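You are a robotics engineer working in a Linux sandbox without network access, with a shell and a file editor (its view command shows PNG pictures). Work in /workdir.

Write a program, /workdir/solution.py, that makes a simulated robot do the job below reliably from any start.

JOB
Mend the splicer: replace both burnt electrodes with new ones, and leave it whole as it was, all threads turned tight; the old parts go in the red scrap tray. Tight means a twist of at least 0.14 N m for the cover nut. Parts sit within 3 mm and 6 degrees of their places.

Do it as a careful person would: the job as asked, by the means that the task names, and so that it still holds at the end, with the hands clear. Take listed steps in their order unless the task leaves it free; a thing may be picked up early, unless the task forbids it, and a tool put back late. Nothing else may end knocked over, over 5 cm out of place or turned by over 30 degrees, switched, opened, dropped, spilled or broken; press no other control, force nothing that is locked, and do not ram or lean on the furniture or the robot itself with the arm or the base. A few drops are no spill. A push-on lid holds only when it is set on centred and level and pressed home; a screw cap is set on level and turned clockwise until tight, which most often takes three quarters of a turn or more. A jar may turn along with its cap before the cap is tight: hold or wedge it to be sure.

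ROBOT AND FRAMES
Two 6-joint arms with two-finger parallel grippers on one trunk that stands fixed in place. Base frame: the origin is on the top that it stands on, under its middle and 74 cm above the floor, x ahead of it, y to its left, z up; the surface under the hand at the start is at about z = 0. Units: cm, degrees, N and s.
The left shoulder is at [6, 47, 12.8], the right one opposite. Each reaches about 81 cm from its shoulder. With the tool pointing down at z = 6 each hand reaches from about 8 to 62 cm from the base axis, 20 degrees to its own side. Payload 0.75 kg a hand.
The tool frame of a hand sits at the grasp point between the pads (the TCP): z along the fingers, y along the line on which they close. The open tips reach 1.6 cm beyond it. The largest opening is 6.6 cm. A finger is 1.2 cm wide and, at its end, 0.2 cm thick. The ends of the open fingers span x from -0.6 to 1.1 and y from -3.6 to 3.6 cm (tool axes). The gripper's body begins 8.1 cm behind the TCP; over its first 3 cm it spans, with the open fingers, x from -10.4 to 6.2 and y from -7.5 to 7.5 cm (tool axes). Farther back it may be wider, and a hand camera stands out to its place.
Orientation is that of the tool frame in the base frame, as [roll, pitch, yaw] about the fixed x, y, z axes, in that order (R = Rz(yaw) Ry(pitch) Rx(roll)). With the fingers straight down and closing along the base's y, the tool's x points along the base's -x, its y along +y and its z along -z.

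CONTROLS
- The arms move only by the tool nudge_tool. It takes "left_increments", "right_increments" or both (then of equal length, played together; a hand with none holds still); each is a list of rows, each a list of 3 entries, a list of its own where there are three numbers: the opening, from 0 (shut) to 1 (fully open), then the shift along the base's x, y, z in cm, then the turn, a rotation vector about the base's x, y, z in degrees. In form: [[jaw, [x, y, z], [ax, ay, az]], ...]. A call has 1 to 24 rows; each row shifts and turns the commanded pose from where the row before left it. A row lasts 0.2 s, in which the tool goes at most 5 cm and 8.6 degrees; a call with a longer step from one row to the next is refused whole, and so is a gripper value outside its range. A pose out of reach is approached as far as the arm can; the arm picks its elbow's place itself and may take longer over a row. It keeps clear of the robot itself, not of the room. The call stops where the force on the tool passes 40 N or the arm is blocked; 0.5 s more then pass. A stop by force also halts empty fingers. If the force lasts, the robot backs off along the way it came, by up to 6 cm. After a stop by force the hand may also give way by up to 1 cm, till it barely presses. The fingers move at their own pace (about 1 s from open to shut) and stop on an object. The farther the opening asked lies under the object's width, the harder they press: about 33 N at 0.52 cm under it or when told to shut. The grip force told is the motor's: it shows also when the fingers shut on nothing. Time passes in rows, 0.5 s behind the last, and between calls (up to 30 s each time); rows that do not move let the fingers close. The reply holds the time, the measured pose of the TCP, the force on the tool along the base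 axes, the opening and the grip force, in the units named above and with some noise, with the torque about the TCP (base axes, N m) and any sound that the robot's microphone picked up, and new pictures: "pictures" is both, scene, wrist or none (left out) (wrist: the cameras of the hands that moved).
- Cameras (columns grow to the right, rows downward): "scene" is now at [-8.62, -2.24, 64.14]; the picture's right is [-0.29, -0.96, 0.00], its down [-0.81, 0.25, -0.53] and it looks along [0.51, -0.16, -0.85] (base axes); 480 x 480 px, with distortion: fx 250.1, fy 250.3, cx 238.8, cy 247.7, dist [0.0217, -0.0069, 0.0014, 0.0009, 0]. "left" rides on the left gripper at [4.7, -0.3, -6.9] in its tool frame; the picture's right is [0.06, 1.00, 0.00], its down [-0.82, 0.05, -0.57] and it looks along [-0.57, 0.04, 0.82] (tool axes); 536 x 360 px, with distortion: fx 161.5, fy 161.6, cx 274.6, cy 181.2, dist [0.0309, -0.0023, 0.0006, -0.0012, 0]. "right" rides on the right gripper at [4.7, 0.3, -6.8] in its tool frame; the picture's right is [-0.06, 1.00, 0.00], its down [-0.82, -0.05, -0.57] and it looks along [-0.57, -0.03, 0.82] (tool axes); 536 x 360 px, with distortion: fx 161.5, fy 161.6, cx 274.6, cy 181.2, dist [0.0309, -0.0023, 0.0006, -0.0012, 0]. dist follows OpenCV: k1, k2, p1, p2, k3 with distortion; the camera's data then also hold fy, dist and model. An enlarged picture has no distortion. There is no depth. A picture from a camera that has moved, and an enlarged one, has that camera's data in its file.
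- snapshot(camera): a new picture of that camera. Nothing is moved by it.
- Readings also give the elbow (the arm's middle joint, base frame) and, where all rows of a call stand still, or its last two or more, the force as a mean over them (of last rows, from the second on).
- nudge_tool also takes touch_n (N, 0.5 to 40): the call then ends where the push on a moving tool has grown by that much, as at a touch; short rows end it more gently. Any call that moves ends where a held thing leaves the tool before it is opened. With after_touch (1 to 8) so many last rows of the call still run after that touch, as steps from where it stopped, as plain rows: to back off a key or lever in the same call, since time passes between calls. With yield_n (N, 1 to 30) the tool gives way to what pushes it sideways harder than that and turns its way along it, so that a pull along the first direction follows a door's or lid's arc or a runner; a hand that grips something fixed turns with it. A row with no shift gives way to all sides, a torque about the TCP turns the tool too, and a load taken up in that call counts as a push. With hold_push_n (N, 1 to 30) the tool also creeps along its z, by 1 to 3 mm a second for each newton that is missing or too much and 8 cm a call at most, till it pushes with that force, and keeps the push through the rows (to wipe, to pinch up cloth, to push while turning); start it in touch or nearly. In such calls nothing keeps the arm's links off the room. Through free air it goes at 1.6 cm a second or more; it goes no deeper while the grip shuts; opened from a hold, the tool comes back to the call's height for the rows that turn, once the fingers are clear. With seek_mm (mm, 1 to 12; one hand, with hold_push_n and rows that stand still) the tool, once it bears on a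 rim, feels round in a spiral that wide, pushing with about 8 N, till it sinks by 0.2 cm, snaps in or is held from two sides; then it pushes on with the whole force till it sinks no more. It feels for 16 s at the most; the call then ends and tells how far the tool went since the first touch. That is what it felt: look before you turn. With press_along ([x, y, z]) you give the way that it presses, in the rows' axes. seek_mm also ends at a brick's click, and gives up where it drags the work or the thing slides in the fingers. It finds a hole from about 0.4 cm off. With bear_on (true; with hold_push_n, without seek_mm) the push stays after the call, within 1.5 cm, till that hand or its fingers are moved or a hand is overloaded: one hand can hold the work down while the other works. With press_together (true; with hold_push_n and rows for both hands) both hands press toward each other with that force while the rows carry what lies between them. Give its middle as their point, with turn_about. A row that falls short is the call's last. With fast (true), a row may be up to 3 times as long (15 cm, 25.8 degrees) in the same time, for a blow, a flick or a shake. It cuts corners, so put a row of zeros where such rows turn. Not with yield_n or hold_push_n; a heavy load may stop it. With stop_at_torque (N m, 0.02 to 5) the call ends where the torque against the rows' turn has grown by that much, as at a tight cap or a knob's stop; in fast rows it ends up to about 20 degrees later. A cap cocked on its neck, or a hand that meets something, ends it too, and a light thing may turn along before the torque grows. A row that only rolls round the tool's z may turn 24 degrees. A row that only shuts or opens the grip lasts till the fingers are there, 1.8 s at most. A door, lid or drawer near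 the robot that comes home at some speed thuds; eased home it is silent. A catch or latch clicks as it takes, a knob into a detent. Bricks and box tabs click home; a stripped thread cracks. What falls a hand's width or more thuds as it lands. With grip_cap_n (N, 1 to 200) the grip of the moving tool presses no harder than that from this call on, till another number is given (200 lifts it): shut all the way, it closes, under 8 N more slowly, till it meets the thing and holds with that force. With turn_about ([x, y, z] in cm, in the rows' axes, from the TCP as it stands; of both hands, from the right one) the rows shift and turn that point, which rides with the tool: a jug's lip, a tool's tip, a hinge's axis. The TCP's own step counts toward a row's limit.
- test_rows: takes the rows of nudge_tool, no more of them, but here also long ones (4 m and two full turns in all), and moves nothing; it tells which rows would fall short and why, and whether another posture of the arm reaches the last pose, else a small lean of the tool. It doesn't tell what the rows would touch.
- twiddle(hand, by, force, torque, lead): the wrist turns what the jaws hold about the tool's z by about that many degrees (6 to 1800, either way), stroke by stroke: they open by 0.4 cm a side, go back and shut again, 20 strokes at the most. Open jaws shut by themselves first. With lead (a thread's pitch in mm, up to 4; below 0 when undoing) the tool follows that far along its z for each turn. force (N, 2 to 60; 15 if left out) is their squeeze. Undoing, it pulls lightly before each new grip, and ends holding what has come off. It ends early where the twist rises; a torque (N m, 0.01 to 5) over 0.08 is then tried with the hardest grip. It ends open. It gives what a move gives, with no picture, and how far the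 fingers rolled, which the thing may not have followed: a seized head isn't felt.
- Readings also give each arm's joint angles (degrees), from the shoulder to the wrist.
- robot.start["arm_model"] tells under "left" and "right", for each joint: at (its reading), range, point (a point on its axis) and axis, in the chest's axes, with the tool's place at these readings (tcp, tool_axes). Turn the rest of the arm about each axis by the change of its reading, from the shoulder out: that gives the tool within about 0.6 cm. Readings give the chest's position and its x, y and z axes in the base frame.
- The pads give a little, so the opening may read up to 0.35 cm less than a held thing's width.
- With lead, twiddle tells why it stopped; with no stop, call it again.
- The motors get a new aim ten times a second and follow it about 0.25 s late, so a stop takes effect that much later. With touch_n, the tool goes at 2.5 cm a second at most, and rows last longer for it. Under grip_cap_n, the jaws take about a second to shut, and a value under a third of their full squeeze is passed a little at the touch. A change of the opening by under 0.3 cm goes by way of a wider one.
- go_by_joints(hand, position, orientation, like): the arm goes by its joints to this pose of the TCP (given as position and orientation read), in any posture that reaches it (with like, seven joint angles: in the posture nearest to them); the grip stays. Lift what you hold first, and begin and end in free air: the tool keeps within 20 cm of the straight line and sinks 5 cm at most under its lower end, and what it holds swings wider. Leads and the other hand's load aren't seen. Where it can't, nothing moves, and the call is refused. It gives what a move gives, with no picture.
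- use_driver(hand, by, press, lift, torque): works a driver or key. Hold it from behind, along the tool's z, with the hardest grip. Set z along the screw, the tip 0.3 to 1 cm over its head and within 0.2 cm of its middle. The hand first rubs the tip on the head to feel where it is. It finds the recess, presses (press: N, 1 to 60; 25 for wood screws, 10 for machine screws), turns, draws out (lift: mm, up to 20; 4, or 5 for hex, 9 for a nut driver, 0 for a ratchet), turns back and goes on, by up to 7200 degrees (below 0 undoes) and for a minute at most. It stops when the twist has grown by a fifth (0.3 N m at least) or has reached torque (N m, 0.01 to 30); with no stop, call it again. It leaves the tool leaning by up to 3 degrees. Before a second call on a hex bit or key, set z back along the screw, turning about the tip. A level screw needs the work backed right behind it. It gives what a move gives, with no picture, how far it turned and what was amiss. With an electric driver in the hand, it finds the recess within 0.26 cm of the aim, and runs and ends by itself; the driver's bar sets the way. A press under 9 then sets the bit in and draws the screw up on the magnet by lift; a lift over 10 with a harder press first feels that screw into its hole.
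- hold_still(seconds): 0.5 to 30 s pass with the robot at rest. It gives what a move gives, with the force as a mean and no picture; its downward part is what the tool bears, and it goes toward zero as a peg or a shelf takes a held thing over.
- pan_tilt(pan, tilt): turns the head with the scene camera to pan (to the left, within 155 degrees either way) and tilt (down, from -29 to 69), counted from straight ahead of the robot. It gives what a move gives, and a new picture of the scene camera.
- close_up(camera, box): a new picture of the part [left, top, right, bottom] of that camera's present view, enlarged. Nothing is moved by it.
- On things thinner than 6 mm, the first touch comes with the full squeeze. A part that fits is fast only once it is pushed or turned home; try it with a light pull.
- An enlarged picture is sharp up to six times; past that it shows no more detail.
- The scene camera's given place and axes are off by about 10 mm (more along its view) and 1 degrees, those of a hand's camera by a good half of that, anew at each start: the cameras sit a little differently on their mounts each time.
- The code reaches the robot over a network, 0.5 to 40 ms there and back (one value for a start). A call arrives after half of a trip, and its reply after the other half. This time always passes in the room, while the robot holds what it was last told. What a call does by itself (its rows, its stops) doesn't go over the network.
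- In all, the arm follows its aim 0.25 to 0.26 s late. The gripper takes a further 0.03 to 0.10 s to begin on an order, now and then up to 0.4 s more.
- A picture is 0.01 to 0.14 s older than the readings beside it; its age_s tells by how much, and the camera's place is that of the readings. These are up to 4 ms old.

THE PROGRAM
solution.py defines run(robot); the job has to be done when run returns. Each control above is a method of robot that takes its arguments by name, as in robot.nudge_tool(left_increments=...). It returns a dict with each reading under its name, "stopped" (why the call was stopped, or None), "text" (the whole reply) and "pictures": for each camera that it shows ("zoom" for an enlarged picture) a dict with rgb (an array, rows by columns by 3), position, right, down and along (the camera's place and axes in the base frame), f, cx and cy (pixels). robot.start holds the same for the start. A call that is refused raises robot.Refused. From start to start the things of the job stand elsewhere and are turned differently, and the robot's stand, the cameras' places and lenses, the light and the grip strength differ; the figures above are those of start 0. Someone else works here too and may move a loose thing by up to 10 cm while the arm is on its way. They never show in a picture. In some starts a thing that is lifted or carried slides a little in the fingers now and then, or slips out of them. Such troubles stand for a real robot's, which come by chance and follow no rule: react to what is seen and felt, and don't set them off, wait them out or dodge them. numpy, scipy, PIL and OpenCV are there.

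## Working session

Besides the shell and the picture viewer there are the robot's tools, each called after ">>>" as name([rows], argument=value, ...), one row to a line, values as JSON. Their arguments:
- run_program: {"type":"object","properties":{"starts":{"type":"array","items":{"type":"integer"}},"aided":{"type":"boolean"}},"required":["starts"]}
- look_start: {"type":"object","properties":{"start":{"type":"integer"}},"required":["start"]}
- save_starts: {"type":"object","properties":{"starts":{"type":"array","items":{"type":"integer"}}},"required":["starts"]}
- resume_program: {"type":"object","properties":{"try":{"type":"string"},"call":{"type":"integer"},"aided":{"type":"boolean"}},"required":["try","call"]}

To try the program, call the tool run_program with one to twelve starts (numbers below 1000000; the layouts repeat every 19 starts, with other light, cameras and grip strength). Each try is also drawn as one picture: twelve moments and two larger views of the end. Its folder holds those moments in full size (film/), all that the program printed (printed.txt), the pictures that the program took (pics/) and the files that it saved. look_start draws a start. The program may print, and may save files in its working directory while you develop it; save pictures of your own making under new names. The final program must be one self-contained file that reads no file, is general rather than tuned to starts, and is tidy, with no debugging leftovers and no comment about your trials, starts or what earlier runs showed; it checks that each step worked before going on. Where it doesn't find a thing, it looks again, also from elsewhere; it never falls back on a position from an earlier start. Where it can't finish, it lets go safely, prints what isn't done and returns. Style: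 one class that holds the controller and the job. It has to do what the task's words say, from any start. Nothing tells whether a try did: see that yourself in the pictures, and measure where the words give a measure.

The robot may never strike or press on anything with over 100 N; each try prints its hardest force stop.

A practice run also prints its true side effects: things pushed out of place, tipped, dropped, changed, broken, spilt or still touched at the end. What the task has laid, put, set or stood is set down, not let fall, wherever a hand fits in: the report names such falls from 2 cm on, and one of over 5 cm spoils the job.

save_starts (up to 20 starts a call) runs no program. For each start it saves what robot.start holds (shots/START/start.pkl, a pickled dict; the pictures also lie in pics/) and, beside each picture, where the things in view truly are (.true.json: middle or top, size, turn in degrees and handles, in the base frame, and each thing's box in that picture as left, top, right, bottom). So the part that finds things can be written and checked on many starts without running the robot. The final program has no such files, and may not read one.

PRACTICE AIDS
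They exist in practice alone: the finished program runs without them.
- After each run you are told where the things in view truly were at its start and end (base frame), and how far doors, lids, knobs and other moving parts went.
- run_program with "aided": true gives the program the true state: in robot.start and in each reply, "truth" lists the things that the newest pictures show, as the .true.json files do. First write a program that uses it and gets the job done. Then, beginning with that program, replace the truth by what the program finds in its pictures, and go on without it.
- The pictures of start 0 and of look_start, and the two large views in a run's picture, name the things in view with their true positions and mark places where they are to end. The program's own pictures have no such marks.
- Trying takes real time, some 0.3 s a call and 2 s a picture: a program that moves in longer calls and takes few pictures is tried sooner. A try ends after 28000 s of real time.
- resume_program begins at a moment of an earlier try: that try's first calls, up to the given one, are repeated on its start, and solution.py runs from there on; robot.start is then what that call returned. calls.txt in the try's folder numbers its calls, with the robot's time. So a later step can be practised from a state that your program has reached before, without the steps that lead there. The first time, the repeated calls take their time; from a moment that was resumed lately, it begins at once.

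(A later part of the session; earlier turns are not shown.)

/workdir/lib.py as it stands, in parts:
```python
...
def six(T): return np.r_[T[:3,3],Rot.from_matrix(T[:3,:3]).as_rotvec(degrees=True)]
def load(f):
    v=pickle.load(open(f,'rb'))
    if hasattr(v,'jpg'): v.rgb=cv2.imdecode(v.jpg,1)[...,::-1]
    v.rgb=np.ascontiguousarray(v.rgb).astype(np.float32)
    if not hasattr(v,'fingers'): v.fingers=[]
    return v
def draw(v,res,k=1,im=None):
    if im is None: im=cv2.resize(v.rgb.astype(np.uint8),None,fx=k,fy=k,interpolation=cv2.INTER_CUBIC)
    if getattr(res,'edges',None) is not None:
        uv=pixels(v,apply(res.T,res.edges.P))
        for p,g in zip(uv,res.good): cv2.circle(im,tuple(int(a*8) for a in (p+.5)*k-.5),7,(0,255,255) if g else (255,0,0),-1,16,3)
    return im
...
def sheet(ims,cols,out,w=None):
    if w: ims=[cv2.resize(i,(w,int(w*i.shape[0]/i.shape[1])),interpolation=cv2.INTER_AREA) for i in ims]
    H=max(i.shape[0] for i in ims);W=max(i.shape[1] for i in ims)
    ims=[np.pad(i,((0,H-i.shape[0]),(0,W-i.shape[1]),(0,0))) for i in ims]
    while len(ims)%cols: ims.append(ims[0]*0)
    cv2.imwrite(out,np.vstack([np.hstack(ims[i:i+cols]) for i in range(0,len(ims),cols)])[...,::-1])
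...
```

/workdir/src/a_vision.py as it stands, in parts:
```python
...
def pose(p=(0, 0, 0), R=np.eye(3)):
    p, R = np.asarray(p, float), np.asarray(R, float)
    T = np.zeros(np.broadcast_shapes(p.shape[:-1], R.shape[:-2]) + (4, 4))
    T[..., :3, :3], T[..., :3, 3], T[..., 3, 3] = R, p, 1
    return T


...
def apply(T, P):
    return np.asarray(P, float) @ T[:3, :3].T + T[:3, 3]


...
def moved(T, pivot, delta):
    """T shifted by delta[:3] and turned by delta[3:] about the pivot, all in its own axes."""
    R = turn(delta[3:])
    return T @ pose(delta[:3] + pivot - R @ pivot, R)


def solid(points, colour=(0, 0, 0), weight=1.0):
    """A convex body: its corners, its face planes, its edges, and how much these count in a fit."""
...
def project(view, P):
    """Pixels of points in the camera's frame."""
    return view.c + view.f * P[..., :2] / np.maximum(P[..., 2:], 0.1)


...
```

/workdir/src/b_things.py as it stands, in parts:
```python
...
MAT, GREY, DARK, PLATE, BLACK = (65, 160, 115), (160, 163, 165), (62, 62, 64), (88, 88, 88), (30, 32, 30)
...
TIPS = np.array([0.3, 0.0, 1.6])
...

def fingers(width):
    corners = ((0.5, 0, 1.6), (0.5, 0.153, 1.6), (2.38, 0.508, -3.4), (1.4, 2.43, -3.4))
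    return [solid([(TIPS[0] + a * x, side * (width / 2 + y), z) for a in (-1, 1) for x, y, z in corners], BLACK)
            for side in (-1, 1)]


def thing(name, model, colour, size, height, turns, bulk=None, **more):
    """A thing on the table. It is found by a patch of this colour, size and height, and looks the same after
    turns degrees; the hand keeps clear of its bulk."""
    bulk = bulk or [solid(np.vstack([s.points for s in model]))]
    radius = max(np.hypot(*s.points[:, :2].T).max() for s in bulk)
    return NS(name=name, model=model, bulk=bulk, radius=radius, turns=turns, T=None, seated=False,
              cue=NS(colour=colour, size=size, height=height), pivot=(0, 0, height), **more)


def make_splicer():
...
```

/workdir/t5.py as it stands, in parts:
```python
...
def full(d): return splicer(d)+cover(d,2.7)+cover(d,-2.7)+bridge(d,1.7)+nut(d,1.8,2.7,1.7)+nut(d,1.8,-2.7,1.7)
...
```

```bash
cd /workdir; cat > t16.py <<'E'
from lib import *
from scipy.optimize import least_squares
def nominal(h):
    sg=1 if h=='left' else -1
    return pose([4.7,-.3*sg,-6.8],Rot.from_matrix(np.array([[.06*sg,.998,0],[-.817,.049*sg,-.575],[-.574,.035*sg,.818]]).T).as_matrix())
def contour(v):
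    g=cv2.GaussianBlur(v.rgb[...,1],(0,0),.5);k=4
    G=cv2.resize(g,None,fx=k,fy=k,interpolation=cv2.INTER_CUBIC)
    hi=cv2.dilate(G,np.ones((33,33)));lo=cv2.erode(G,np.ones((33,33)))
    m=((G<(hi+lo)/2)&(hi-lo>50)&(lo<60)|(G<55)).astype(np.uint8)
    cs,_=cv2.findContours(m,cv2.RETR_LIST,cv2.CHAIN_APPROX_NONE)
    P=np.vstack([(c[::12,0]+.5)/k-.5 for c in cs if len(c)>1200])
    return P[((P>3)&(P<v.size-4)).all(1)]
names='tw ti to fn ff fi fo dw'.split();x0=np.array([.5,0,.153,1.04,-1.628,.305,1.52,0.])
def poly(x,w,s):
    tw,ti,to,fn,ff,fi,fo,dw=x;g=w/2+dw
    a=np.array([tw,s*(g+to),1.6]);b=np.array([tw,s*(g+ti),1.6]);c=np.array([-tw,s*(g),1.6])
    return np.array([[fn,s*(g+fo),-1.4],a,b,c,[ff,s*(g+fi),-1.4]])+[.3,0,0]
hands=[]
for d in sorted(glob.glob('runs/02[56]_start*')):
    for h in('left','right'):
        vs=[load(f'{d}/f_{h}_{w}.pkl') for w in(44,15)]
        for v in vs: v.P=contour(v);v.rgb=None
        hands.append(NS(n=d[-2:]+h[0],h=h,vs=vs,N=inv(nominal(h))))
def dist(H,x,dl,near=1e9):
    T=moved(H.N,TIPS,dl);out=[]
    for v in H.vs:
        best=np.full(len(v.P),1e9)
        for s in(-1,1):
            uv=project(v,apply(T,poly(x,v.ask,s)))
            for k,(a,b) in enumerate(zip(uv[:-1],uv[1:])):
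                L=np.linalg.norm(b-a);t=(b-a)/L;u=(v.P-a)@t;d=(v.P-a)@np.array([-t[1],t[0]])
                d=np.where((u>(max(1,L-near) if k==0 else 1))&(u<L-1),d*s,1e9);best=np.where(np.abs(d)<np.abs(best),d,best)
        out.append(best)
    return np.concatenate(out)
def corners(H):
    v=H.vs[1];P=v.P[(v.P[:,0]>120)&(v.P[:,0]<420)]
    return P
SG=np.r_[[.6]*3,np.radians([.7]*3)]
def solve(H,x,cs,near=1e9):
    for c in cs:
        H.dl=least_squares(lambda dl:np.r_[np.clip(dist(H,x,dl,near),-c,c),dl/SG*1.5],H.dl,loss='soft_l1',x_scale=SG,max_nfev=15).x
if __name__=='__main__':
  for H in hands:
    g=[np.array([a,b,c,0,0,0]) for a in np.arange(-1.2,1.3,.2) for b in np.arange(-1.2,1.3,.2) for c in np.arange(-1.2,1.3,.4)]
    H.dl=min(g,key=lambda dl:np.abs(np.clip(dist(H,x0,dl,80),-12,12)).mean());solve(H,x0,(12,5,2),80)
  x=x0.copy()
  from scipy.sparse import lil_matrix
  for c in(8,4,2,1.5):
    n=[len(dist(H,x,H.dl))+6 for H in hands];S=lil_matrix((sum(n),8+6*len(hands)),dtype=int);S[:,:8]=1;o=0
    for k,m in enumerate(n): S[o:o+m,8+6*k:14+6*k]=1;o+=m
    f=lambda z:np.concatenate([np.r_[np.clip(dist(H,z[:8],z[8+6*k:14+6*k]),-c,c),z[8+6*k:14+6*k]/SG*1.5] for k,H in enumerate(hands)])
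    z=least_squares(f,np.r_[x,np.concatenate([H.dl for H in hands])],jac_sparsity=S,loss='soft_l1',x_scale=np.r_[[.05]*8,np.tile(SG/6,len(hands))],max_nfev=25).x
    x=z[:8]
    for k,H in enumerate(hands): H.dl=z[8+6*k:14+6*k]
    print(dict(zip(names,x.round(3).tolist())),flush=True)
  D=np.array([np.r_[H.dl[:3],np.degrees(H.dl[3:])] for H in hands])
  for H,d in zip(hands,D):
    e=dist(H,x,H.dl);ok=np.abs(e)<1.5;print(H.n,d,ok.mean().round(2),e[ok].std().round(2))
  print(D.mean(0),D.std(0))
  pickle.dump((x,{H.n:H.dl for H in hands}),open('eyes.pkl','wb'))
E
time python3 t16.py
```

```text
{'tw': 0.5, 'ti': 0.0, 'to': 0.153, 'fn': 1.04, 'ff': -1.628, 'fi': 0.305, 'fo': 1.52, 'dw': -0.0}
{'tw': 0.5, 'ti': 0.0, 'to': 0.153, 'fn': 1.04, 'ff': -1.628, 'fi': 0.305, 'fo': 1.52, 'dw': -0.0}
{'tw': 0.5, 'ti': 0.0, 'to': 0.153, 'fn': 1.04, 'ff': -1.628, 'fi': 0.305, 'fo': 1.52, 'dw': -0.0}
{'tw': 0.5, 'ti': 0.0, 'to': 0.153, 'fn': 1.04, 'ff': -1.628, 'fi': 0.305, 'fo': 1.52, 'dw': -0.0}
19l [ 1.09 -0.65 -0.81 -0.01 -0.22  0.48] 0.76 0.38
19r [ 0.55  0.39 -0.45 -0.45 -0.72 -0.14] 0.73 0.37
20l [-0.32  0.29 -0.43  0.03 -0.62  0.11] 0.84 0.29
20r [ 0.18 -0.33  0.31 -0.08 -0.47 -0.42] 0.71 0.28
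21l [ 0.41  0.35  0.65  0.39 -0.37 -0.48] 0.51 0.26
21r [-0.55  0.49  0.69  0.89 -0.51 -0.07] 0.67 0.32
22l [ 0.35 -0.38  0.57  0.44 -0.67  0.14] 0.63 0.27
22r [ 0.34  0.69  0.58 -0.16  0.29 -0.72] 0.6 0.3
23l [-0.38  0.23  0.75  0.27 -0.94 -0.26] 0.63 0.36
23r [ 0.06  0.19  0.29 -0.27 -0.8  -0.11] 0.71 0.31
24l [-0.04  0.27  1.16  0.05 -0.58  0.19] 0.49 0.22
24r [ 0.04 -0.23  0.21  0.1   0.15  0.66] 0.72 0.28
25l [ 0.48  0.17  0.1  -0.14 -0.11  0.4 ] 0.54 0.26
25r [ 0.17 -0.78  0.43 -0.42 -0.43 -0.18] 0.34 0.26
26l [ 0.37 -0.32 -0.13 -0.2  -0.31  0.24] 0.77 0.28
26r [-0.28 -0.67  1.15 -0.83 -1.41 -0.36] 0.45 0.23
27l [ 0.76 -0.14 -0.35 -0.1  -0.42 -0.4 ] 0.75 0.3
27r [-0.32 -0.18  0.36 -0.38 -0.6   0.25] 0.55 0.33
28l [ 0.08  0.51 -0.88 -0.28 -0.63 -0.42] 0.84 0.31
28r [ 0.26 -0.37  0.67  0.09 -0.96 -0.68] 0.56 0.25
29l [ 0.61  0.16  0.11  0.1  -0.67  0.27] 0.74 0.27
29r [-0.56 -0.2   0.8  -0.93 -0.27 -0.13] 0.71 0.26
30l [-0.37 -0.43  0.05  0.51 -0.88  0.4 ] 0.69 0.34
30r [-0.09 -0.1   0.41 -0.58 -0.26  0.02] 0.49 0.3
31l [-0.26  0.11 -0.15 -0.05 -1.01  0.19] 0.6 0.26
31r [-0.89 -0.38 -0.29 -0.41 -0.73  0.31] 0.84 0.29
32l [ 0.37  0.6   0.   -0.03 -0.79  0.05] 0.66 0.3
32r [-0.68  0.16  0.33 -0.27 -0.71  0.38] 0.34 0.4
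33l [-0.25  0.11 -0.25  0.   -0.96 -0.37] 0.79 0.31
33r [ 1.18  0.16 -0.43 -0.27 -0.09  0.4 ] 0.71 0.32
34l [ 0.47 -0.01 -0.05  0.34 -0.24  0.11] 0.77 0.27
34r [ 0.15 -0.12  0.88  0.2  -0.89 -0.33] 0.56 0.32
35l [ 0.28  0.    0.33 -0.45 -0.97  0.54] 0.64 0.23
35r [-0.77  0.36 -0.42 -0.17 -0.35 -0.32] 0.84 0.36
36l [ 0.26 -0.06  0.13  0.55 -0.86 -0.29] 0.76 0.28
36r [ 0.15  0.45 -0.21 -0.24 -0.52 -0.28] 0.78 0.3
37l [ 1.35 -0.49 -2.03  0.32 -0.4  -0.09] 0.92 0.45
37r [-0.21  0.48  0.38  0.3  -0.78 -0.42] 0.66 0.32
[ 0.1   0.01  0.12 -0.06 -0.57 -0.03] [0.51 0.37 0.6  0.37 0.34 0.35]
real	0m27.946s
user	0m27.608s
sys	0m1.026s
```

```bash
cd /workdir; python3 - <<'E'
s=open('src/b_things.py').read()
old=s[s.index('def fingers(width):'):s.index('def thing(')]
new='''def fingers(width):
    """Both fingers in the tool's frame, each as its end and its root."""
    end, root = np.array([(0.5, 0, 1.6), (0.5, 0.153, 1.6)]), np.array([(2.33, 0.508, -3.4), (1.45, 2.43, -3.4)])
    cut = end + 0.4 * (root - end)
    return [solid([(TIPS[0] + a * x, side * (width / 2 + y), z) for a in (-1, 1) for x, y, z in corners], BLACK, weight)
            for side in (-1, 1) for corners, weight in ((np.r_[end, cut], 1), (np.r_[cut, root], 0))]


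def camera_mount(side):
    """Where a hand's camera should sit in the tool's frame; side is 1 for the left hand and -1 for the right."""
    axes = np.transpose([(0.06 * side, 0.998, 0), (-0.817, 0.049 * side, -0.575), (-0.574, 0.035 * side, 0.818)])
    return pose((4.7, -0.3 * side, -6.8), Rot.from_matrix(axes).as_matrix())


'''
open('src/b_things.py','w').write(s.replace(old,new))
E
cat > t17.py <<'E'
from lib import *
x,ref=pickle.load(open('eyes.pkl','rb'));E=[];t=time.time()
for d in sorted(glob.glob('runs/02[56]_start*')):
    for h in('left','right'):
        v=load(f'{d}/f_{h}_44.pkl');v.T=camera_mount(1 if h=='left' else -1)
        rs=[fit(v,fingers(4.4),pose(k*v.T[:3,2]),[],(.45,.45,.4,.4),TIPS,GREY) for k in(-1.5,0,1.5)]
        r=max(rs,key=merit)
        r=fit(v,fingers(4.4),pose(apply(r.T,TIPS)-TIPS),[],(.2,.2,.4,.4),TIPS,GREY)
        got=np.r_[apply(r.T,TIPS)-TIPS,six(r.T)[3:]];dl=ref[d[-2:]+h[0]];e=got-np.r_[dl[:3],np.degrees(dl[3:])]
        print(d[-2:],h[0],'%.2f'%r.quality,np.round([q.quality for q in rs],2),e);E.append(np.r_[e,got[3:]])
print(np.mean(E,0),np.std(E,0),time.time()-t)
E
python3 t17.py
```

```text
19 l 0.72 [0.72 0.7  0.35] [-0.01 -0.   -0.02 -0.21  0.32 -0.29]
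19 r 0.89 [0.91 0.87 0.36] [-0.    0.   -0.03  0.23  0.88  0.3 ]
20 l 1.00 [1. 1. 1.] [ 0.    0.    0.01 -0.04  0.58  0.06]
20 r 0.89 [0.88 0.88 0.88] [-0.01  0.   -0.01  0.17  0.64  0.29]
21 l 0.87 [0.88 0.87 0.86] [-0.01  0.01 -0.1  -0.12  0.49  0.31]
21 r 1.00 [1. 1. 1.] [-0.   -0.    0.01 -0.42  0.46 -0.19]
22 l 0.83 [0.84 0.85 0.83] [-0.   -0.   -0.01 -0.24  0.72 -0.28]
22 r 0.92 [0.62 0.85 0.91] [-0.05  0.   -0.02  0.32 -0.24  0.64]
23 l 1.00 [1. 1. 1.] [ 0.    0.   -0.02 -0.1   1.14  0.08]
23 r 0.95 [0.96 0.95 0.95] [-0.    0.   -0.01  0.15  1.1   0.15]
24 l 0.96 [0.64 0.96 0.96] [-0.01 -0.   -0.01 -0.06  0.74 -0.17]
24 r 0.96 [0.93 0.96 1.  ] [-0.01 -0.01  0.   -0.25  0.16 -0.27]
25 l 0.82 [0.83 0.83 0.43] [-0.02 -0.   -0.02 -0.04  0.38 -0.21]
25 r 0.87 [0.86 0.88 0.89] [-0.   -0.    0.01  0.22  0.49  0.12]
26 l 0.82 [0.83 0.85 0.35] [-0.01 -0.    0.   -0.    0.41 -0.1 ]
26 r 0.87 [0.64 0.92 0.88] [-0.01  0.   -0.    0.57  1.41  0.55]
27 l 0.82 [0.82 0.83 0.44] [-0.01  0.   -0.01  0.13  0.58  0.07]
27 r 1.00 [1. 1. 1.] [-0.   -0.   -0.    0.09  0.84  0.02]
28 l 1.00 [0.99 0.99 0.32] [0.   0.01 0.   0.24 0.48 0.27]
28 r 0.83 [0.61 0.84 0.82] [-0.01  0.01 -0.02  0.16  1.05  0.46]
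29 l 0.84 [0.79 0.82 0.45] [-0.01  0.01 -0.11 -0.23  0.76  0.17]
29 r 1.00 [0.57 1.   1.  ] [-0.01  0.    0.01  0.53  0.55  0.37]
30 l 1.00 [1. 1. 1.] [ 0.01 -0.    0.   -0.29  0.86 -0.31]
30 r 0.99 [0.87 0.97 0.97] [-0.   -0.    0.    0.23  0.42  0.09]
31 l 1.00 [1. 1. 1.] [ 0.    0.   -0.   -0.    0.98 -0.07]
31 r 1.00 [0.89 0.85 1.  ] [ 0.   -0.    0.01  0.05  0.56 -0.05]
32 l 0.83 [0.83 0.83 0.83] [ 0.   -0.   -0.01  0.03  0.87 -0.11]
32 r 1.00 [1. 1. 1.] [ 0.01 -0.   -0.   -0.05  0.59 -0.07]
33 l 1.00 [1. 1. 1.] [0.   0.   0.   0.12 0.9  0.1 ]
33 r 0.81 [0.81 0.81 0.38] [-0.01 -0.   -0.    0.01  0.29  0.01]
34 l 0.81 [0.83 0.84 0.39] [-0.01 -0.   -0.   -0.15  0.36 -0.21]
34 r 0.93 [0.73 0.93 0.94] [-0.04  0.01 -0.01  0.1   0.96  0.02]
35 l 0.85 [0.85 0.85 0.87] [-0.   -0.   -0.01  0.08  1.06 -0.23]
35 r 1.00 [1.   1.   0.88] [-0.   -0.    0.01  0.13  0.34  0.04]
36 l 0.91 [0.94 0.84 0.91] [ 0.   -0.   -0.01 -0.13  0.99 -0.1 ]
36 r 0.97 [1.   1.   0.98] [-0.    0.    0.    0.15  0.45  0.2 ]
37 l 0.68 [0.72 0.28 0.39] [-0.01  0.01 -0.05 -0.04  0.54  0.31]
37 r 1.00 [1. 1. 1.] [ 0.    0.   -0.   -0.04  0.9   0.1 ]
[-0.01  0.   -0.01  0.03  0.66  0.05 -0.02  0.09  0.02] [0.01 0.   0.02 0.21 0.32 0.24 0.24 0.12 0.23] 9.989943504333496
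```

```bash
cd /workdir; cat > t18.py <<'E'
from lib import *
x,ref=pickle.load(open('eyes.pkl','rb'));ims=[]
for d,h in(('runs/025_start21','left'),('runs/025_start29','left'),('runs/025_start22','right'),('runs/026_start37','left')):
        v=load(f'{d}/f_{h}_44.pkl');v.T=camera_mount(1 if h=='left' else -1)
        rs=[fit(v,fingers(4.4),pose(k*v.T[:3,2]),[],(.45,.45,.4,.4),TIPS,GREY) for k in(-1.5,0,1.5)]
        r=max(rs,key=merit)
        r=fit(v,fingers(4.4),pose(apply(r.T,TIPS)-TIPS),[],(.2,.2,.4,.4),TIPS,GREY)
        ims.append(draw(v,r,3)[150:750])
sheet(ims,1,'pics/m_f2.png',1100)
E
python3 t18.py
```

```text
(no output)
```

View /workdir/pics/m_f2.png

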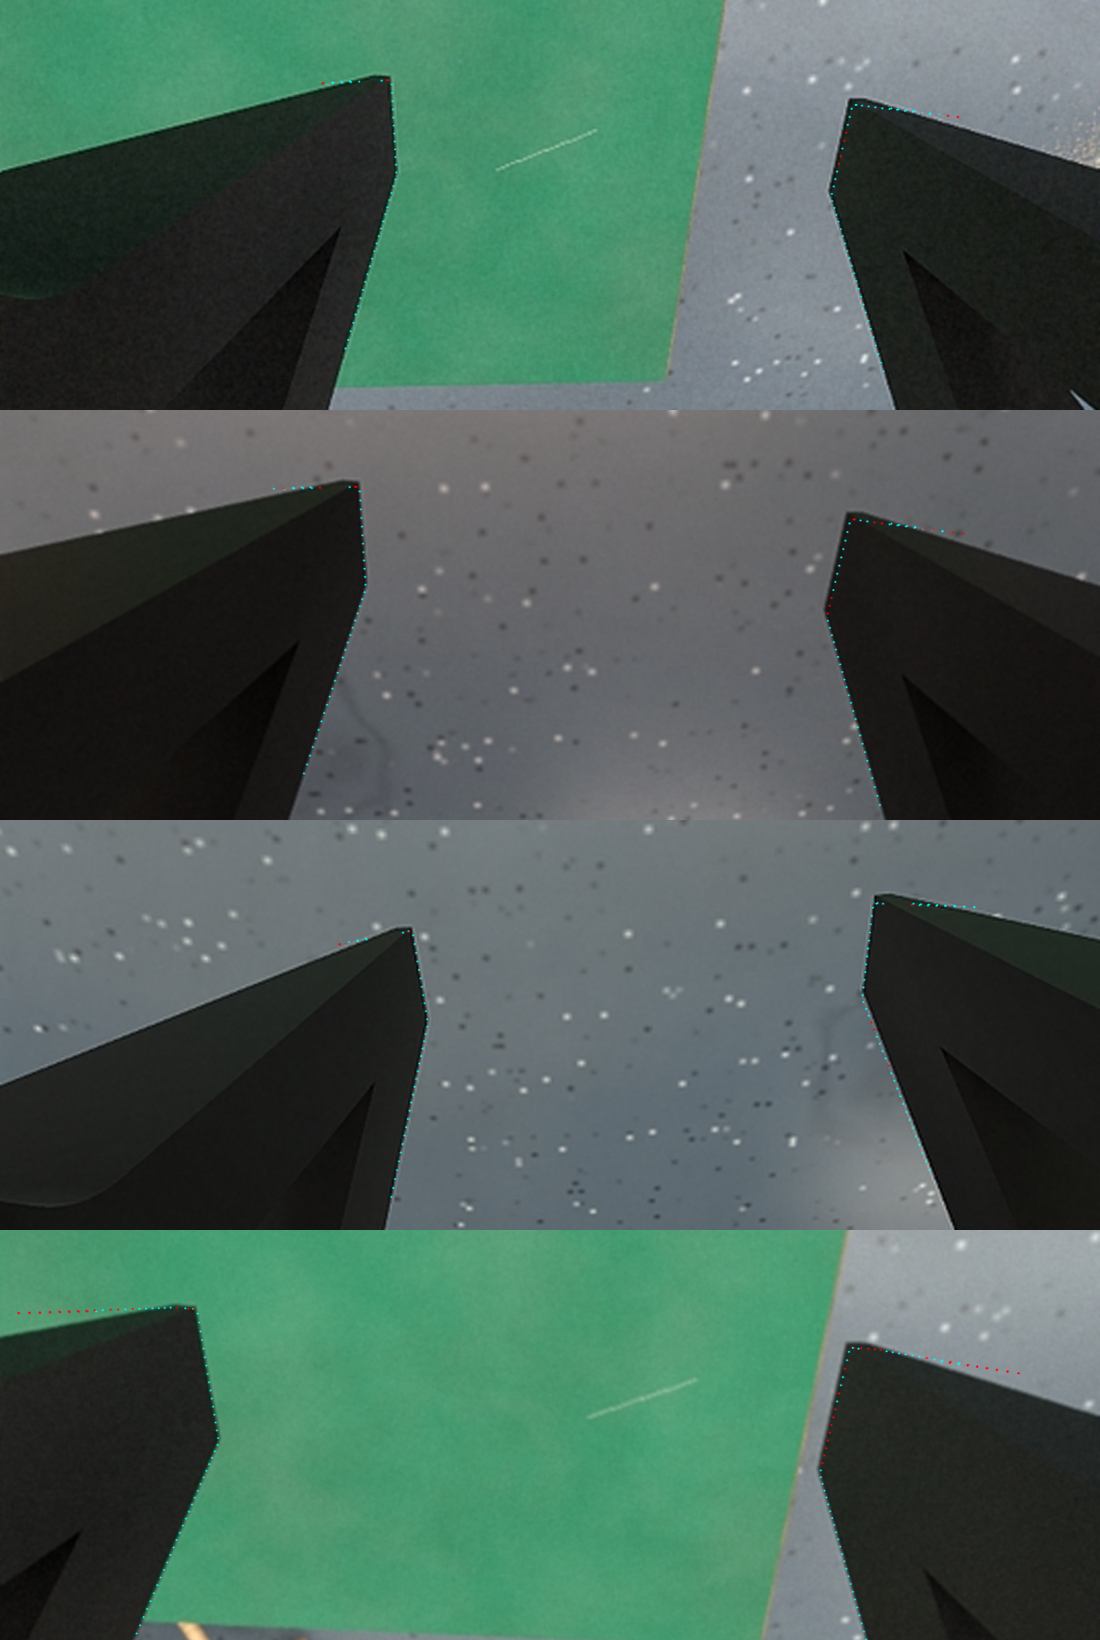

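```bash
cd /workdir; python3 - <<'E'
s=open('src/b_things.py').read()
old=s[s.index('def fingers(width):'):s.index('def camera_mount(')]
new='''def fingers(width):
    """Both fingers in the tool's frame, each as its end and its root."""
    end = np.array([(0.8, 0, 1.6), (0.8, 0.153, 1.6), (-0.2, 0, 1.6), (-0.2, 0.153, 1.6)])
    root = np.array([(1.75, 0.508, -3.4), (1.75, 2.43, -3.4), (-2.03, 0.508, -3.4), (-2.03, 2.43, -3.4)])
    cut = end + 0.4 * (root - end)
    return [solid((corners + [0, width / 2, 0]) * [1, side, 1], BLACK, weight)
            for side in (-1, 1) for corners, weight in ((np.r_[end, cut], 1), (np.r_[cut, root], 0))]


'''
open('src/b_things.py','w').write(s.replace(old,new))
E
python3 t17.py | awk '{print}' | cut -c1-90 | tail -39 | sort -k3 | head -12;  python3 t17.py | tail -1
```

```text
[ 0.    0.    0.01  0.04  0.45  0.04 -0.01 -0.12  0.  ] [0.   0.   0.01 0.17 0.15 0.13 0.2
22 r 0.93 [0.95 0.92 0.86] [-0.02  0.01 -0.01  0.35 -0.03  0.5 ]
27 r 1.00 [0.56 1.   1.  ] [-0.   -0.    0.01  0.05  0.42 -0.  ]
29 r 1.00 [0.69 1.   1.  ] [-0.01 -0.    0.01  0.45  0.42  0.24]
32 r 1.00 [0.71 1.   1.  ] [ 0.01 -0.   -0.   -0.08  0.54 -0.1 ]
26 r 1.00 [0.75 1.   1.  ] [ 0.   -0.    0.03  0.48  0.89  0.28]
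24 r 1.00 [0.75 1.   1.  ] [-0.   -0.    0.01 -0.22  0.23 -0.18]
24 l 1.00 [0.76 1.   1.  ] [-0.    0.    0.01 -0.02  0.51  0.01]
21 l 1.00 [0.77 1.   1.  ] [ 0.    0.    0.   -0.01  0.41  0.01]
23 l 1.00 [0.77 1.   1.  ] [ 0.    0.    0.   -0.05  0.45  0.09]
34 r 1.00 [0.84 0.93 1.  ] [ 0.01  0.    0.   -0.1   0.73  0.02]
22 l 1.00 [0.86 1.   1.  ] [ 0.    0.    0.01 -0.15  0.53 -0.07]
[ 0.    0.    0.01  0.04  0.45  0.04 -0.01 -0.12  0.  ] [0.   0.   0.01 0.17 0.15 0.13 0.25 0.22 0.3 ] 12.523603916168213
```

```bash
cd /workdir; cat > t19.py <<'E'
from lib import *
for n in('a0','h2','h3'):
    v=load(f'runs/024_start0/{n}.pkl');v.T=inv(v.hand[1]);r=fit(v,fingers(v.width),np.eye(4),[],(.2,.2,.4,.4),TIPS,GREY);print(v.width,'%.2f'%r.quality,apply(r.T,TIPS)-TIPS,six(r.T)[3:])
import os
for f in sorted(glob.glob('runs/021_start0/*.pkl'))[:4]+sorted(glob.glob('runs/017_start0/*.pkl'))[:4]:
    v=load(f);v.T=inv(v.hand[1]);r=fit(v,fingers(v.width),np.eye(4),[],(.2,.2,.4,.4),TIPS,GREY);print(f,v.width,'%.2f'%r.quality,apply(r.T,TIPS)-TIPS,six(r.T)[3:])
E
python3 t19.py; cat runs/024_start0/solution.py; cat runs/023_start0/solution.py; cat runs/021_start0/solution.py
```

```text
2.64 1.00 [ 0.02 -0.   -0.02] [ 0.02 -0.11  0.08]
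3.38 1.00 [ 0.01 -0.   -0.  ] [ 0.05 -0.1   0.04]
3.38 1.00 [ 0.01 -0.    0.01] [ 0.04 -0.1   0.01]
runs/021_start0/a0.pkl 3.4 0.96 [0.01 0.   0.01] [ 0.02 -0.1   0.12]
runs/021_start0/a1.pkl 3.4 1.00 [ 0.01 -0.    0.01] [ 0.04 -0.11  0.1 ]
runs/021_start0/a2.pkl 2.08 0.91 [ 0.01 -0.    0.01] [ 0.01 -0.1   0.12]
runs/021_start0/b0.pkl 2.08 0.88 [ 0.02 -0.   -0.02] [ 0.01 -0.07  0.07]
runs/017_start0/c0.pkl 6.6 0.93 [ 0.02  0.   -0.  ] [ 0.02 -0.06  0.01]
runs/017_start0/c0z.pkl 6.6 0.00 [0. 0. 0.] [0. 0. 0.]
runs/017_start0/c1.pkl 5.22 0.50 [0.02 0.   0.02] [-0.01 -0.07  0.05]
runs/017_start0/c2.pkl 5.22 0.52 [ 0.02 -0.   -0.  ] [ 0.03 -0.    0.02]
import sys,time; sys.path.insert(0,'/workdir')
from ex import *
def run(robot):
    c=Ex(robot);a=c.arms['left'];a.jaw=0;c.synchronise(a);c.verbose=False;a.lean=np.radians([-1.48,-1.14,0]);c.absorb(c.reply)
    S=pose([19.75,3.1,10.12],yawed(-82.1));C=cover2();N=nut2();B=bridge()
    base=deck()+placed(C,pose([0,-2.7,0]))+placed(N,pose([1.8,-2.7,1.7]))+placed(C,pose([0,2.7,0]))+placed(N,pose([1.8,2.7,1.7]))
    c.relax(a);c.grip(a,3.2);c.line(a,shifted(a.T,[0,0,6]))
    P=pose([29.7,26.5,0.1],yawed(-90))@pose([.96,0,0])
    c.line(a,P@tips(-.3,0,19,0),step=4);c.grip(a,2.6);c.line(a,P@tips(-.3,0,7,0),step=4)
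    P=table(c,a,'a0',B,P,[.5,.5,.3,.3,.3,3],(-1,0,.5))
    c.line(a,P@tips(-.3,0,2,0));P=table(c,a,'a1',B,P,[.2,.2,.2,.3,.3,1],(-1,0,.5))
    c.line(a,P@tips(-.3,0,.25,0),step=.5);c.settle(a,P@tips(-.3,0,.25,0));c.relax(a);c.grip(a,0)
    H=inv(a.T)@P;c.line(a,shifted(a.T,[0,0,2]));H=inv(a.T)@table(c,a,'a2',B,a.T@H,[.15,.15,.15,2,2,2],(-1,0,.5))
    c.line(a,shifted(a.T,[0,0,15]),step=4)
    seat=pose([0,0,1.7])
    c.line(a,S@seat@pose([0,0,4])@inv(H),step=4)
    S,P=both(c,a,'b0',base,S,B,a.T@H,[.1,.1,.1,1,1,1],(-1,0,.5));H=inv(a.T)@P
    c.line(a,S@seat@pose([0,0,1.3])@inv(H),step=.5)
    S,P=both(c,a,'b1',base,S,B,a.T@H,[.1,.1,.1,1,1,1],(-1,0,.5));H=inv(a.T)@P
    G=S@seat@pose([0,0,1.15])@inv(H);c.settle(a,G,H[:3,3],across=.06)
    print('before',six(inv(S)@a.T@H));c.verbose=True
    sh=c.lower(a,shifted(G,[0,0,-1.3]),step=.31);c.verbose=False
    print('short',sh,'by reading',six(inv(S)@a.T@H),np.degrees(a.q[5]));c.truth('bridge')
    S,P=both(c,a,'b2',base,S,B,a.T@H,[.1,.1,.1,1,1,1],(-1,0,.5))
    c.grip(a,2.6);c.line(a,shifted(a.T,[0,0,2]));c.truth('bridge')
    S,P=both(c,a,'b3',base,S,B,P,[.1,.1,.1,1,1,1],(-1,0,.5))
    c.line(a,shifted(a.T,[0,0,8]));c.grip(a,3.4)
    P=pose([18.7,24.4,0.1],yawed(-90))
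    for k,z in enumerate([21,14,9,6.5,4.8]):
        c.line(a,P@tips(0,0,z,0),step=4);c.shot(a,'h%d'%k);c.shot(a,'hw%d'%k,(0,0,536,360));print(six(a.T));
    c.truth('hood')
import sys,time; sys.path.insert(0,'/workdir')
from ex import *
def run(robot):
    c=Ex(robot);a=c.arms['left'];a.jaw=0;c.synchronise(a);c.verbose=False;a.lean=np.radians([-1.48,-1.14,0]);c.absorb(c.reply)
    def tr():
        return [(t['name'][:5],t['centre'],t['yaw'],t.get('tilt')) for t in robot.close_up(camera='scene',box=[0,0,480,480])['truth'] if 'splicer' in t['name'] or ('nut' in t['name'] and t['centre'][0]>20)]
    c.grip(a,0,grip_cap_n=200);c.show(a,'start');print(tr())
    c.follow(a,[a.q+np.radians([0,.15,0,0,0,0])])
    c.roll(a,-40);c.show(a,'turn');print(tr())
    for k in range(22):
        c.roll(a,-3);c.show(a,'tight');print('   lag %.2f q %.2f'%(np.degrees(a.aim-a.q)[5],np.degrees(a.q[5])),tr() if k%2 else '',c.reply.get('sound'))
    print(c.reply['text'])
import sys,time; sys.path.insert(0,'/workdir')
from ex import *
def run(robot):
    c=Ex(robot);a=c.arms['left'];c.synchronise(a);c.verbose=False;a.lean=np.radians([-1.48,-1.14,0]);c.absorb(c.reply)
    S=pose([19.78,3.08,10.15],yawed(-82.13));d=D
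    seat=pose([0,2.7,0]);C=cover2();N=nut2();stud=pose([1.8,2.7,1.7])
    base=deck()+placed(C,pose([0,-2.7,0]))+placed(N,pose([1.8,-2.7,1.7]))+placed(C,seat)
    c.line(a,shifted(a.T,[0,0,4]));c.grip(a,3.4)
    P=pose([7.3,23.9,0.1],yawed(-82.13));Y=140
    c.line(a,P@tips(0,0,17,Y,0),step=4);c.line(a,P@tips(0,0,6,Y,0),step=4)
    P=table(c,a,'a0',N,P,[.5,.5,.3,.3,.3,.3],(0,0,1.8))
    c.line(a,P@tips(0,0,2.5,Y,0));P=table(c,a,'a1',N,P,[.2,.2,.2,.3,.3,.3],(0,0,1.8))
    c.line(a,P@tips(0,0,.9,Y,0),step=.5);c.settle(a,P@tips(0,0,.9,Y,0));c.relax(a);c.grip(a,0,grip_cap_n=12)
    assert a.width>1.8;H=inv(a.T)@P;c.line(a,shifted(a.T,[0,0,2]));H=inv(a.T)@table(c,a,'a2',N,a.T@H,[.15,.15,.15,.3,.3,.3],(0,0,1.8))
    c.line(a,shifted(a.T,[0,0,14]),step=4)
    c.line(a,S@stud@pose([0,0,2])@inv(H),step=4)
    c.line(a,S@stud@pose([0,0,1])@inv(H),step=.5)
    S,P=both(c,a,'b0',base,S,N,a.T@H,[.1,.1,.1,.3,.3,.3],(0,0,1.8));H=inv(a.T)@P
    G=S@stud@pose([0,0,.9])@inv(H);c.settle(a,G,H[:3,3],across=.06)
    print('before',six(inv(S)@a.T@H));c.verbose=True
    sh=c.lower(a,shifted(G,[0,0,-.9]),step=.31);c.verbose=False
    print('short',sh,'by reading',six(inv(S)@a.T@H),np.degrees(a.q[5]));c.truth('nut')
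    S,P=both(c,a,'b1',base,S,N,a.T@H,[.1,.1,.1,.3,.3,.3],(0,0,1.8))
    assert sh<.7
    for k in range(9):
        c.follow(a,[a.q+np.radians([0,.15,0,0,0,0])]);c.show(a,'push')
        done=c.roll(a,-150-np.degrees(a.q[5]),rate=6.5,stop_at_torque=.16);c.show(a,'turn');c.truth('nut')
        if not done: break
        c.relax(a);c.grip(a,3.2);c.roll(a,300);c.grip(a,0);assert a.width>1.8
    for k in range(6):
        c.roll(a,-2);c.show(a,'tight');print(np.degrees(a.aim-a.q)[5],np.degrees(a.q[5]));c.truth('nut')
```

```bash
cd /workdir; cut -c1-200 runs/023_start0/printed.txt | grep -E "^(start|turn|tight)" | cut -d']' -f3- | head -26; grep -h -o "stopped.*" runs/0*/printed.txt | sort | uniq -c | head; grep -h -E "(force|torque|left the|blocked)" runs/0[12]*/printed.txt | grep -v "^left_\|^right_" | cut -c1-400 | awk '{n=split($0,a," w "); print a[n]}' | sort | uniq | head; cat runs/025_start19/printed.txt | cut -c1-700; cat runs/016_start0/solution.py | head -60
```

```text
 F [2.9, -9.9, 6.8] T [0.29, 0.04, 0.01] w 2.04 32.2 
 F [-3.1, 8.2, 2.7] T [-0.27, -0.15, 0.07] w 2.04 32.4 
 F [-2.0, 5.7, 3.0] T [-0.16, -0.19, 0.03] w 2.04 32.4 
 F [-3.1, 5.4, 3.8] T [-0.12, -0.22, 0.04] w 2.04 32.0 
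 F [-2.1, 5.4, 3.9] T [-0.12, -0.18, 0.06] w 2.05 32.6 
 F [-1.6, 4.8, 3.1] T [-0.03, -0.14, 0.09] w 2.05 33.0 
 F [-0.4, -0.2, 6.1] T [0.03, -0.11, 0.13] w 2.05 32.7 
 F [-0.4, 0.1, 6.1] T [0.06, -0.09, 0.12] w 2.05 32.9 
 F [-0.9, 0.1, 5.8] T [0.16, -0.09, 0.21] w 2.05 32.2 
 F [0.0, -1.0, 6.7] T [0.14, -0.06, 0.25] w 2.05 32.5 
 F [0.4, -0.5, 6.3] T [0.07, -0.08, 0.27] w 2.05 32.6 
 F [-0.9, 1.6, 6.1] T [0.03, -0.09, 0.22] w 2.05 32.3 
 F [0.3, -1.2, 6.5] T [0.1, -0.04, 0.19] w 2.04 33.2 
 F [1.5, -4.9, 7.2] T [0.17, -0.03, 0.17] w 2.05 32.2 
 F [1.8, -4.4, 7.7] T [0.13, 0.01, 0.2] w 2.05 32.2 
 F [1.7, -4.0, 8.6] T [0.17, -0.03, 0.27] w 2.04 32.9 
 F [2.1, -5.8, 7.3] T [0.18, 0.02, 0.3] w 2.04 32.4 
 F [-2.2, 3.7, 0.7] T [-0.04, 0.07, 0.37] w 2.05 32.6 
 F [-0.6, 4.2, 1.3] T [-0.03, 0.14, 0.38] w 2.04 31.9 
 F [-1.9, 5.4, 0.0] T [-0.1, 0.04, 0.33] w 2.04 32.6 
 F [0.1, 3.3, 1.0] T [-0.29, -0.03, 0.26] w 2.05 32.8 
 F [-0.8, 1.5, 1.8] T [-0.01, 0.01, 0.26] w 2.04 32.3 
 F [-0.9, 2.6, 1.0] T [-0.27, -0.01, 0.13] w 2.05 32.7 
 F [0.0, -1.9, 3.3] T [-0.31, 0.0, 0.18] w 2.04 32.7 
      1 stopped : None
      2 stopped in row 10 (left hand): the torque grew by the amount asked; the commanded pose is now the measured one
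      1 stopped in row 5 (left hand): the arm was blocked (hand on something outside); the commanded pose is now the measured one
      1 stopped in row 6 (left hand): the force on the tool changed by as much as was asked; the commanded pose now lies on the row's line, as far along as the tool got
      2 stopped in row 9 (left hand): the force on the tool changed by as much as was asked; the commanded pose now lies on the row's line, as far along as the tool got
      1 stopped', 'text', 't', 'left_position', 'left_orientation', 'left_ft_force', 'left_torque', 'left_gripper_width', 'left_gripper_force', 'left_joint angles', 'left_elbow', 'right_position', 'right_orientation', 'right_ft_force', 'right_torque', 'right_gripper_width', 'right_gripper_force', 'right_joint angles', 'right_elbow', "left joints allow a turn about the tool's z of", 'chest position', 'chest axes', 'head pan, tilt', 'truth', 'pictures', 'arm_model']
      1 stopped': 'the force on the tool changed by as much as was asked; the commanded pose is now the measured one', 't': 226.8, 'left_position': [21.93, 0.6, 16.43], 'left_orientation': [179.1, 1.9, -124.4], 'left_ft_force': [2.1, -7.2, 0.7], 'left_torque': [0.09, 0.01, -0.02], 'left_gripper_width': 6.6, 'left_gripper_force': 0.0, 'left_joint angles': [71.4, 28.9, 0.0, 60.7, -0.9, 92.2, 127.0], 'left_elbow': [12.31, 28.29, 36.21], 'fingers rolled': -188.0, 'strokes': 5}
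      1 stopped': 'the jaws are shut, and hold nothing', 't': 229.8, 'left_position': [22.06, 0.61, 16.14], 'left_orientation': [179.2, 1.8, -124.4], 'left_ft_force': [5.0, -11.2, 1.9], 'left_mean force': [4.23, -12.45, 1.31], 'left_torque': [0.06, 0.1, 0.01], 'left_gripper_width': 0.0, 'left_gripper_force': 24.4, 'left_joint angles': [71.3, 28.8, 0.0, 61.4, -1.0, 91.5, 126.9], 'left_elbow': [12.31, 28.38, 36.21], 'fingers rolled': 0.0, 'strokes': 0}
      1 stopped': None, 'text': "right hand would fall short: row 2, 3, 4 (row 2: the arm would meet the robot's body; short by 8.2 cm and 0.0 degrees; no clear posture reaches the last pose from here)", 'right hand would fall short': "row 2, 3, 4 (row 2: the arm would meet the robot's body; short by 8.2 cm and 0.0 degrees; no clear posture reaches the last pose from here)", 'truth': [{'name': 'splicer body', 'centre': [18.7, 2.2, 6.3], 'size': [14.8, 15.0, 12.6], 'yaw': -89.0, 'tilt': 0, 'foot_top_z': [0.0, 12.6]}, {'name': 'new electrode', 'centre': [11.6, -15.7, 0.6], 'size': [1.2, 3.2, 1.2], 'yaw': -150.0, 'tilt': 0, 'foot_top_z': [0.0, 1.2]}, {'name': 'new electrode', 'centre': [24.8, -9.0, 0.6], 'size': [1.2, 3.2, 1.2], 'yaw': -50.0, 'tilt': 0, 'foot_top_z': [0.0, 1.2]}, {'name': 'wind hood', 'centre': [18.8, 2.2, 12.9], 'size': [10.4, 9.6, 5.7], 'yaw': -89.0, 'tilt': 0, 'foot_top_z': [10.0, 15.7]}, {'name': 'red scrap tray', 'top': [19.5, -27.0, 0.4], 'size': [11.4, 8.4], 'yaw': -90.0}, {'name': 'red scrap tray', 'centre': [19.5, -27.0, 1.3], 'size': [12.0, 9.0, 2.5], 'yaw': -90.0, 'tilt': 0, 'foot_top_z': [0.0, 2.5]}, {'name': 'leaflet', 'centre': [39.8, -12.6, 13.3], 'size': [42.0, 19.3, 26.5], 'yaw': -91.0, 'tilt': 0, 'foot_top_z': [0.0, 26.5]}]}
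      1 stopped': None, 'text': "right hand would fall short: row 2, 3, 4 (row 2: the arm would meet the robot's body; short by 8.3 cm and 0.0 degrees; no clear posture reaches the last pose from here)", 'right hand would fall short': "row 2, 3, 4 (row 2: the arm would meet the robot's body; short by 8.3 cm and 0.0 degrees; no clear posture reaches the last pose from here)", 'truth': [{'name': 'splicer body', 'centre': [14.2, -5.8, 6.3], 'size': [14.8, 15.0, 12.6], 'yaw': -97.0, 'tilt': 0, 'foot_top_z': [0.0, 12.6]}, {'name': 'new electrode', 'centre': [5.7, -26.3, 0.6], 'size': [1.2, 3.2, 1.2], 'yaw': 141.0, 'tilt': 0, 'foot_top_z': [0.0, 1.2]}, {'name': 'new electrode', 'centre': [-3.7, -9.8, 0.6], 'size': [1.2, 3.2, 1.2], 'yaw': -63.0, 'tilt': 0, 'foot_top_z': [0.0, 1.2]}, {'name': 'wind hood', 'centre': [14.3, -5.8, 12.9], 'size': [10.4, 9.6, 5.7], 'yaw': -97.0, 'tilt': 0, 'foot_top_z': [10.0, 15.7]}, {'name': 'red scrap tray', 'top': [14.5, -22.0, 0.4], 'size': [11.4, 8.4], 'yaw': -90.0}]}
0.0 26.1 stopped in row 10 (left hand): the torque grew by the amount asked; the commanded pose is now the measured one
3.24 0.1 stopped in row 5 (left hand): the arm was blocked (hand on something outside); the commanded pose is now the measured one
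stopped in row 10 (left hand): the torque grew by the amount asked; the commanded pose is now the measured one
{'stopped': 'the force on the tool changed by as much as was asked; the commanded pose is now the measured one', 't': 226.8, 'left_position': [21.93, 0.6, 16.43], 'left_orientation': [179.1, 1.9, -124.4], 'left_ft_force': [2.1, -7.2, 0.7], 'left_torque': [0.09, 0.01, -0.02], 'left_gripper_width': 6.6, 'left_gripper_force': 0.0, 'left_joint angles': [71.4, 28.9, 0.0, 60.7, -0.9, 92.2, 127.0], 'left
{'stopped': 'the jaws are shut, and hold nothing', 't': 229.8, 'left_position': [22.06, 0.61, 16.14], 'left_orientation': [179.2, 1.8, -124.4], 'left_ft_force': [5.0, -11.2, 1.9], 'left_mean force': [4.23, -12.45, 1.31], 'left_torque': [0.06, 0.1, 0.01], 'left_gripper_width': 0.0, 'left_gripper_force': 24.4, 'left_joint angles': [71.3, 28.8, 0.0, 61.4, -1.0, 91.5, 126.9], 'left_elbow': [12.31, 28.
 4.3 [34.03, 46.8, 32.94] [179.9, -0.1, 179.9] F [-3.3, 0.2, -4.8] T [-0.08, -0.15, -0.03] w 6.59 0.0 
 8.5 [33.88, -46.97, 32.96] [-180.0, -0.2, -180.0] F [-0.8, 0.2, -2.5] T [-0.03, 0.08, -0.03] w 6.59 0.1 
{'stopped': None, 'text': "right hand would fall short: row 2, 3, 4 (row 2: the arm would meet the robot's body; short by 8.2 cm and 0.0 degrees; no clear posture reaches the last pose from here)", 'right hand would fall short': "row 2, 3, 4 (row 2: the arm would meet the robot's body; short by 8.2 cm and 0.0 degrees; no clear posture reaches the last pose from here)", 'truth': [{'name': 'splicer body', 'centre': [18.7, 2.2, 6.3], 'size': [14.8, 15.0, 12.6], 'yaw': -89.0, 'tilt': 0, 'foot_top_z': [0.0, 12.6]}, {'name': 'new electrode', 'centre': [11.6, -15.7, 0.6], 'size': [1.2, 3.2, 1.2], 'yaw': -150.0, 'tilt': 0, 'foot_top_z': [0.0, 1.2]}, {'name': 'new electrode', 'centre':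 [24.8, -9.0, 0
{'stopped': None, 'text': 'every row is in reach', 'every row is in reach': '', 'truth': [{'name': 'splicer body', 'centre': [18.7, 2.2, 6.3], 'size': [14.8, 15.0, 12.6], 'yaw': -89.0, 'tilt': 0, 'foot_top_z': [0.0, 12.6]}, {'name': 'new electrode', 'centre': [11.6, -15.7, 0.6], 'size': [1.2, 3.2, 1.2], 'yaw': -150.0, 'tilt': 0, 'foot_top_z': [0.0, 1.2]}, {'name': 'new electrode', 'centre': [24.8, -9.0, 0.6], 'size': [1.2, 3.2, 1.2], 'yaw': -50.0, 'tilt': 0, 'foot_top_z': [0.0, 1.2]}, {'name': 'wind hood', 'centre': [18.8, 2.2, 12.9], 'size': [10.4, 9.6, 5.7], 'yaw': -89.0, 'tilt': 0, 'foot_top_z': [10.0, 15.7]}, {'name': 'red scrap tray', 'top': [19.5, -27.0, 0.4], 'size': [11.4, 8.4], 'yaw
import sys,time; sys.path.insert(0,'/workdir')
from ex import *
def run(robot):
    c=Ex(robot);a=c.arms['left'];c.synchronise(a);c.show(a,'sync')
    S=pose([19.78,3.2,10.12],turn(np.radians([2,-.3,-82.2])));d=D
    L=pose([0,0,0],S[:3,:3]@yawed(82.2))
    def at(x,y,z,yaw): return pose([x,y,0])@L@tips(0,0,z,yaw)
    c.shot(a,'n0',(230,90,320,150))
    c.line(a,shifted(a.T,[0,0,2]));c.shot(a,'n1',(215,50,335,130))
    c.line(a,at(7,24,17,45),step=4);c.line(a,at(7,24,2,45),step=3)
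    print('short',c.lower(a,at(7,24,-1,45)));c.show(a);c.truth('nut')
    c.grip(a,3.2);c.line(a,shifted(a.T,[0,0,2]));c.shot(a,'n2',(215,60,335,140));c.truth('nut')
    c.line(a,at(7,24,17,45),step=4)
    c.grip(a,6.6)
    base=splicer()+cover(d,2.7)+cover(d,-2.7)+nut(d,1.8,-2.7,1.7)
    c.line(a,S@tips(0,2.7,3.6,90),step=4)
    S=c.anchor(a,base,S,'c0',.3);c.shot(a,'c0z',(205,50,345,144))
    c.settle(a,S@tips(0,2.7,2.4,90));c.line(a,S@tips(0,2.7,.8,90),step=.5);c.settle(a,S@tips(0,2.7,.8,90));c.relax(a)
    c.grip(a,0);c.show(a,'grip');c.shot(a,'c1')
    print('short',c.lower(a,shifted(a.T,S[:3,2]*3),step=1));c.show(a);c.shot(a,'c2');c.truth('cover','burnt','body')
    c.line(a,shifted(a.T,[0,0,3]));c.shot(a,'c3')
    c.line(a,at(6,16,17,0),step=4);c.line(a,at(6,16,2,0),step=3)
    print('short',c.lower(a,at(6,16,-1,0)));c.show(a)
    c.grip(a,6.6);c.line(a,shifted(a.T,[0,0,2]));c.shot(a,'c4',(205,60,345,154));c.truth('cover')
    c.line(a,at(6,16,17,0),step=4)
    base=splicer()+cover(d,-2.7)+nut(d,1.8,-2.7,1.7)
    for k,(x,y,yaw) in enumerate(((0,2.7,90),(0,2.7,180),(0,2.7,0))):
        c.line(a,S@tips(x,y,4.2,yaw),step=4)
        S=c.anchor(a,base,S,'s%d'%k,.3);c.shot(a,'s%dz'%k,(215,40,335,120))
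```

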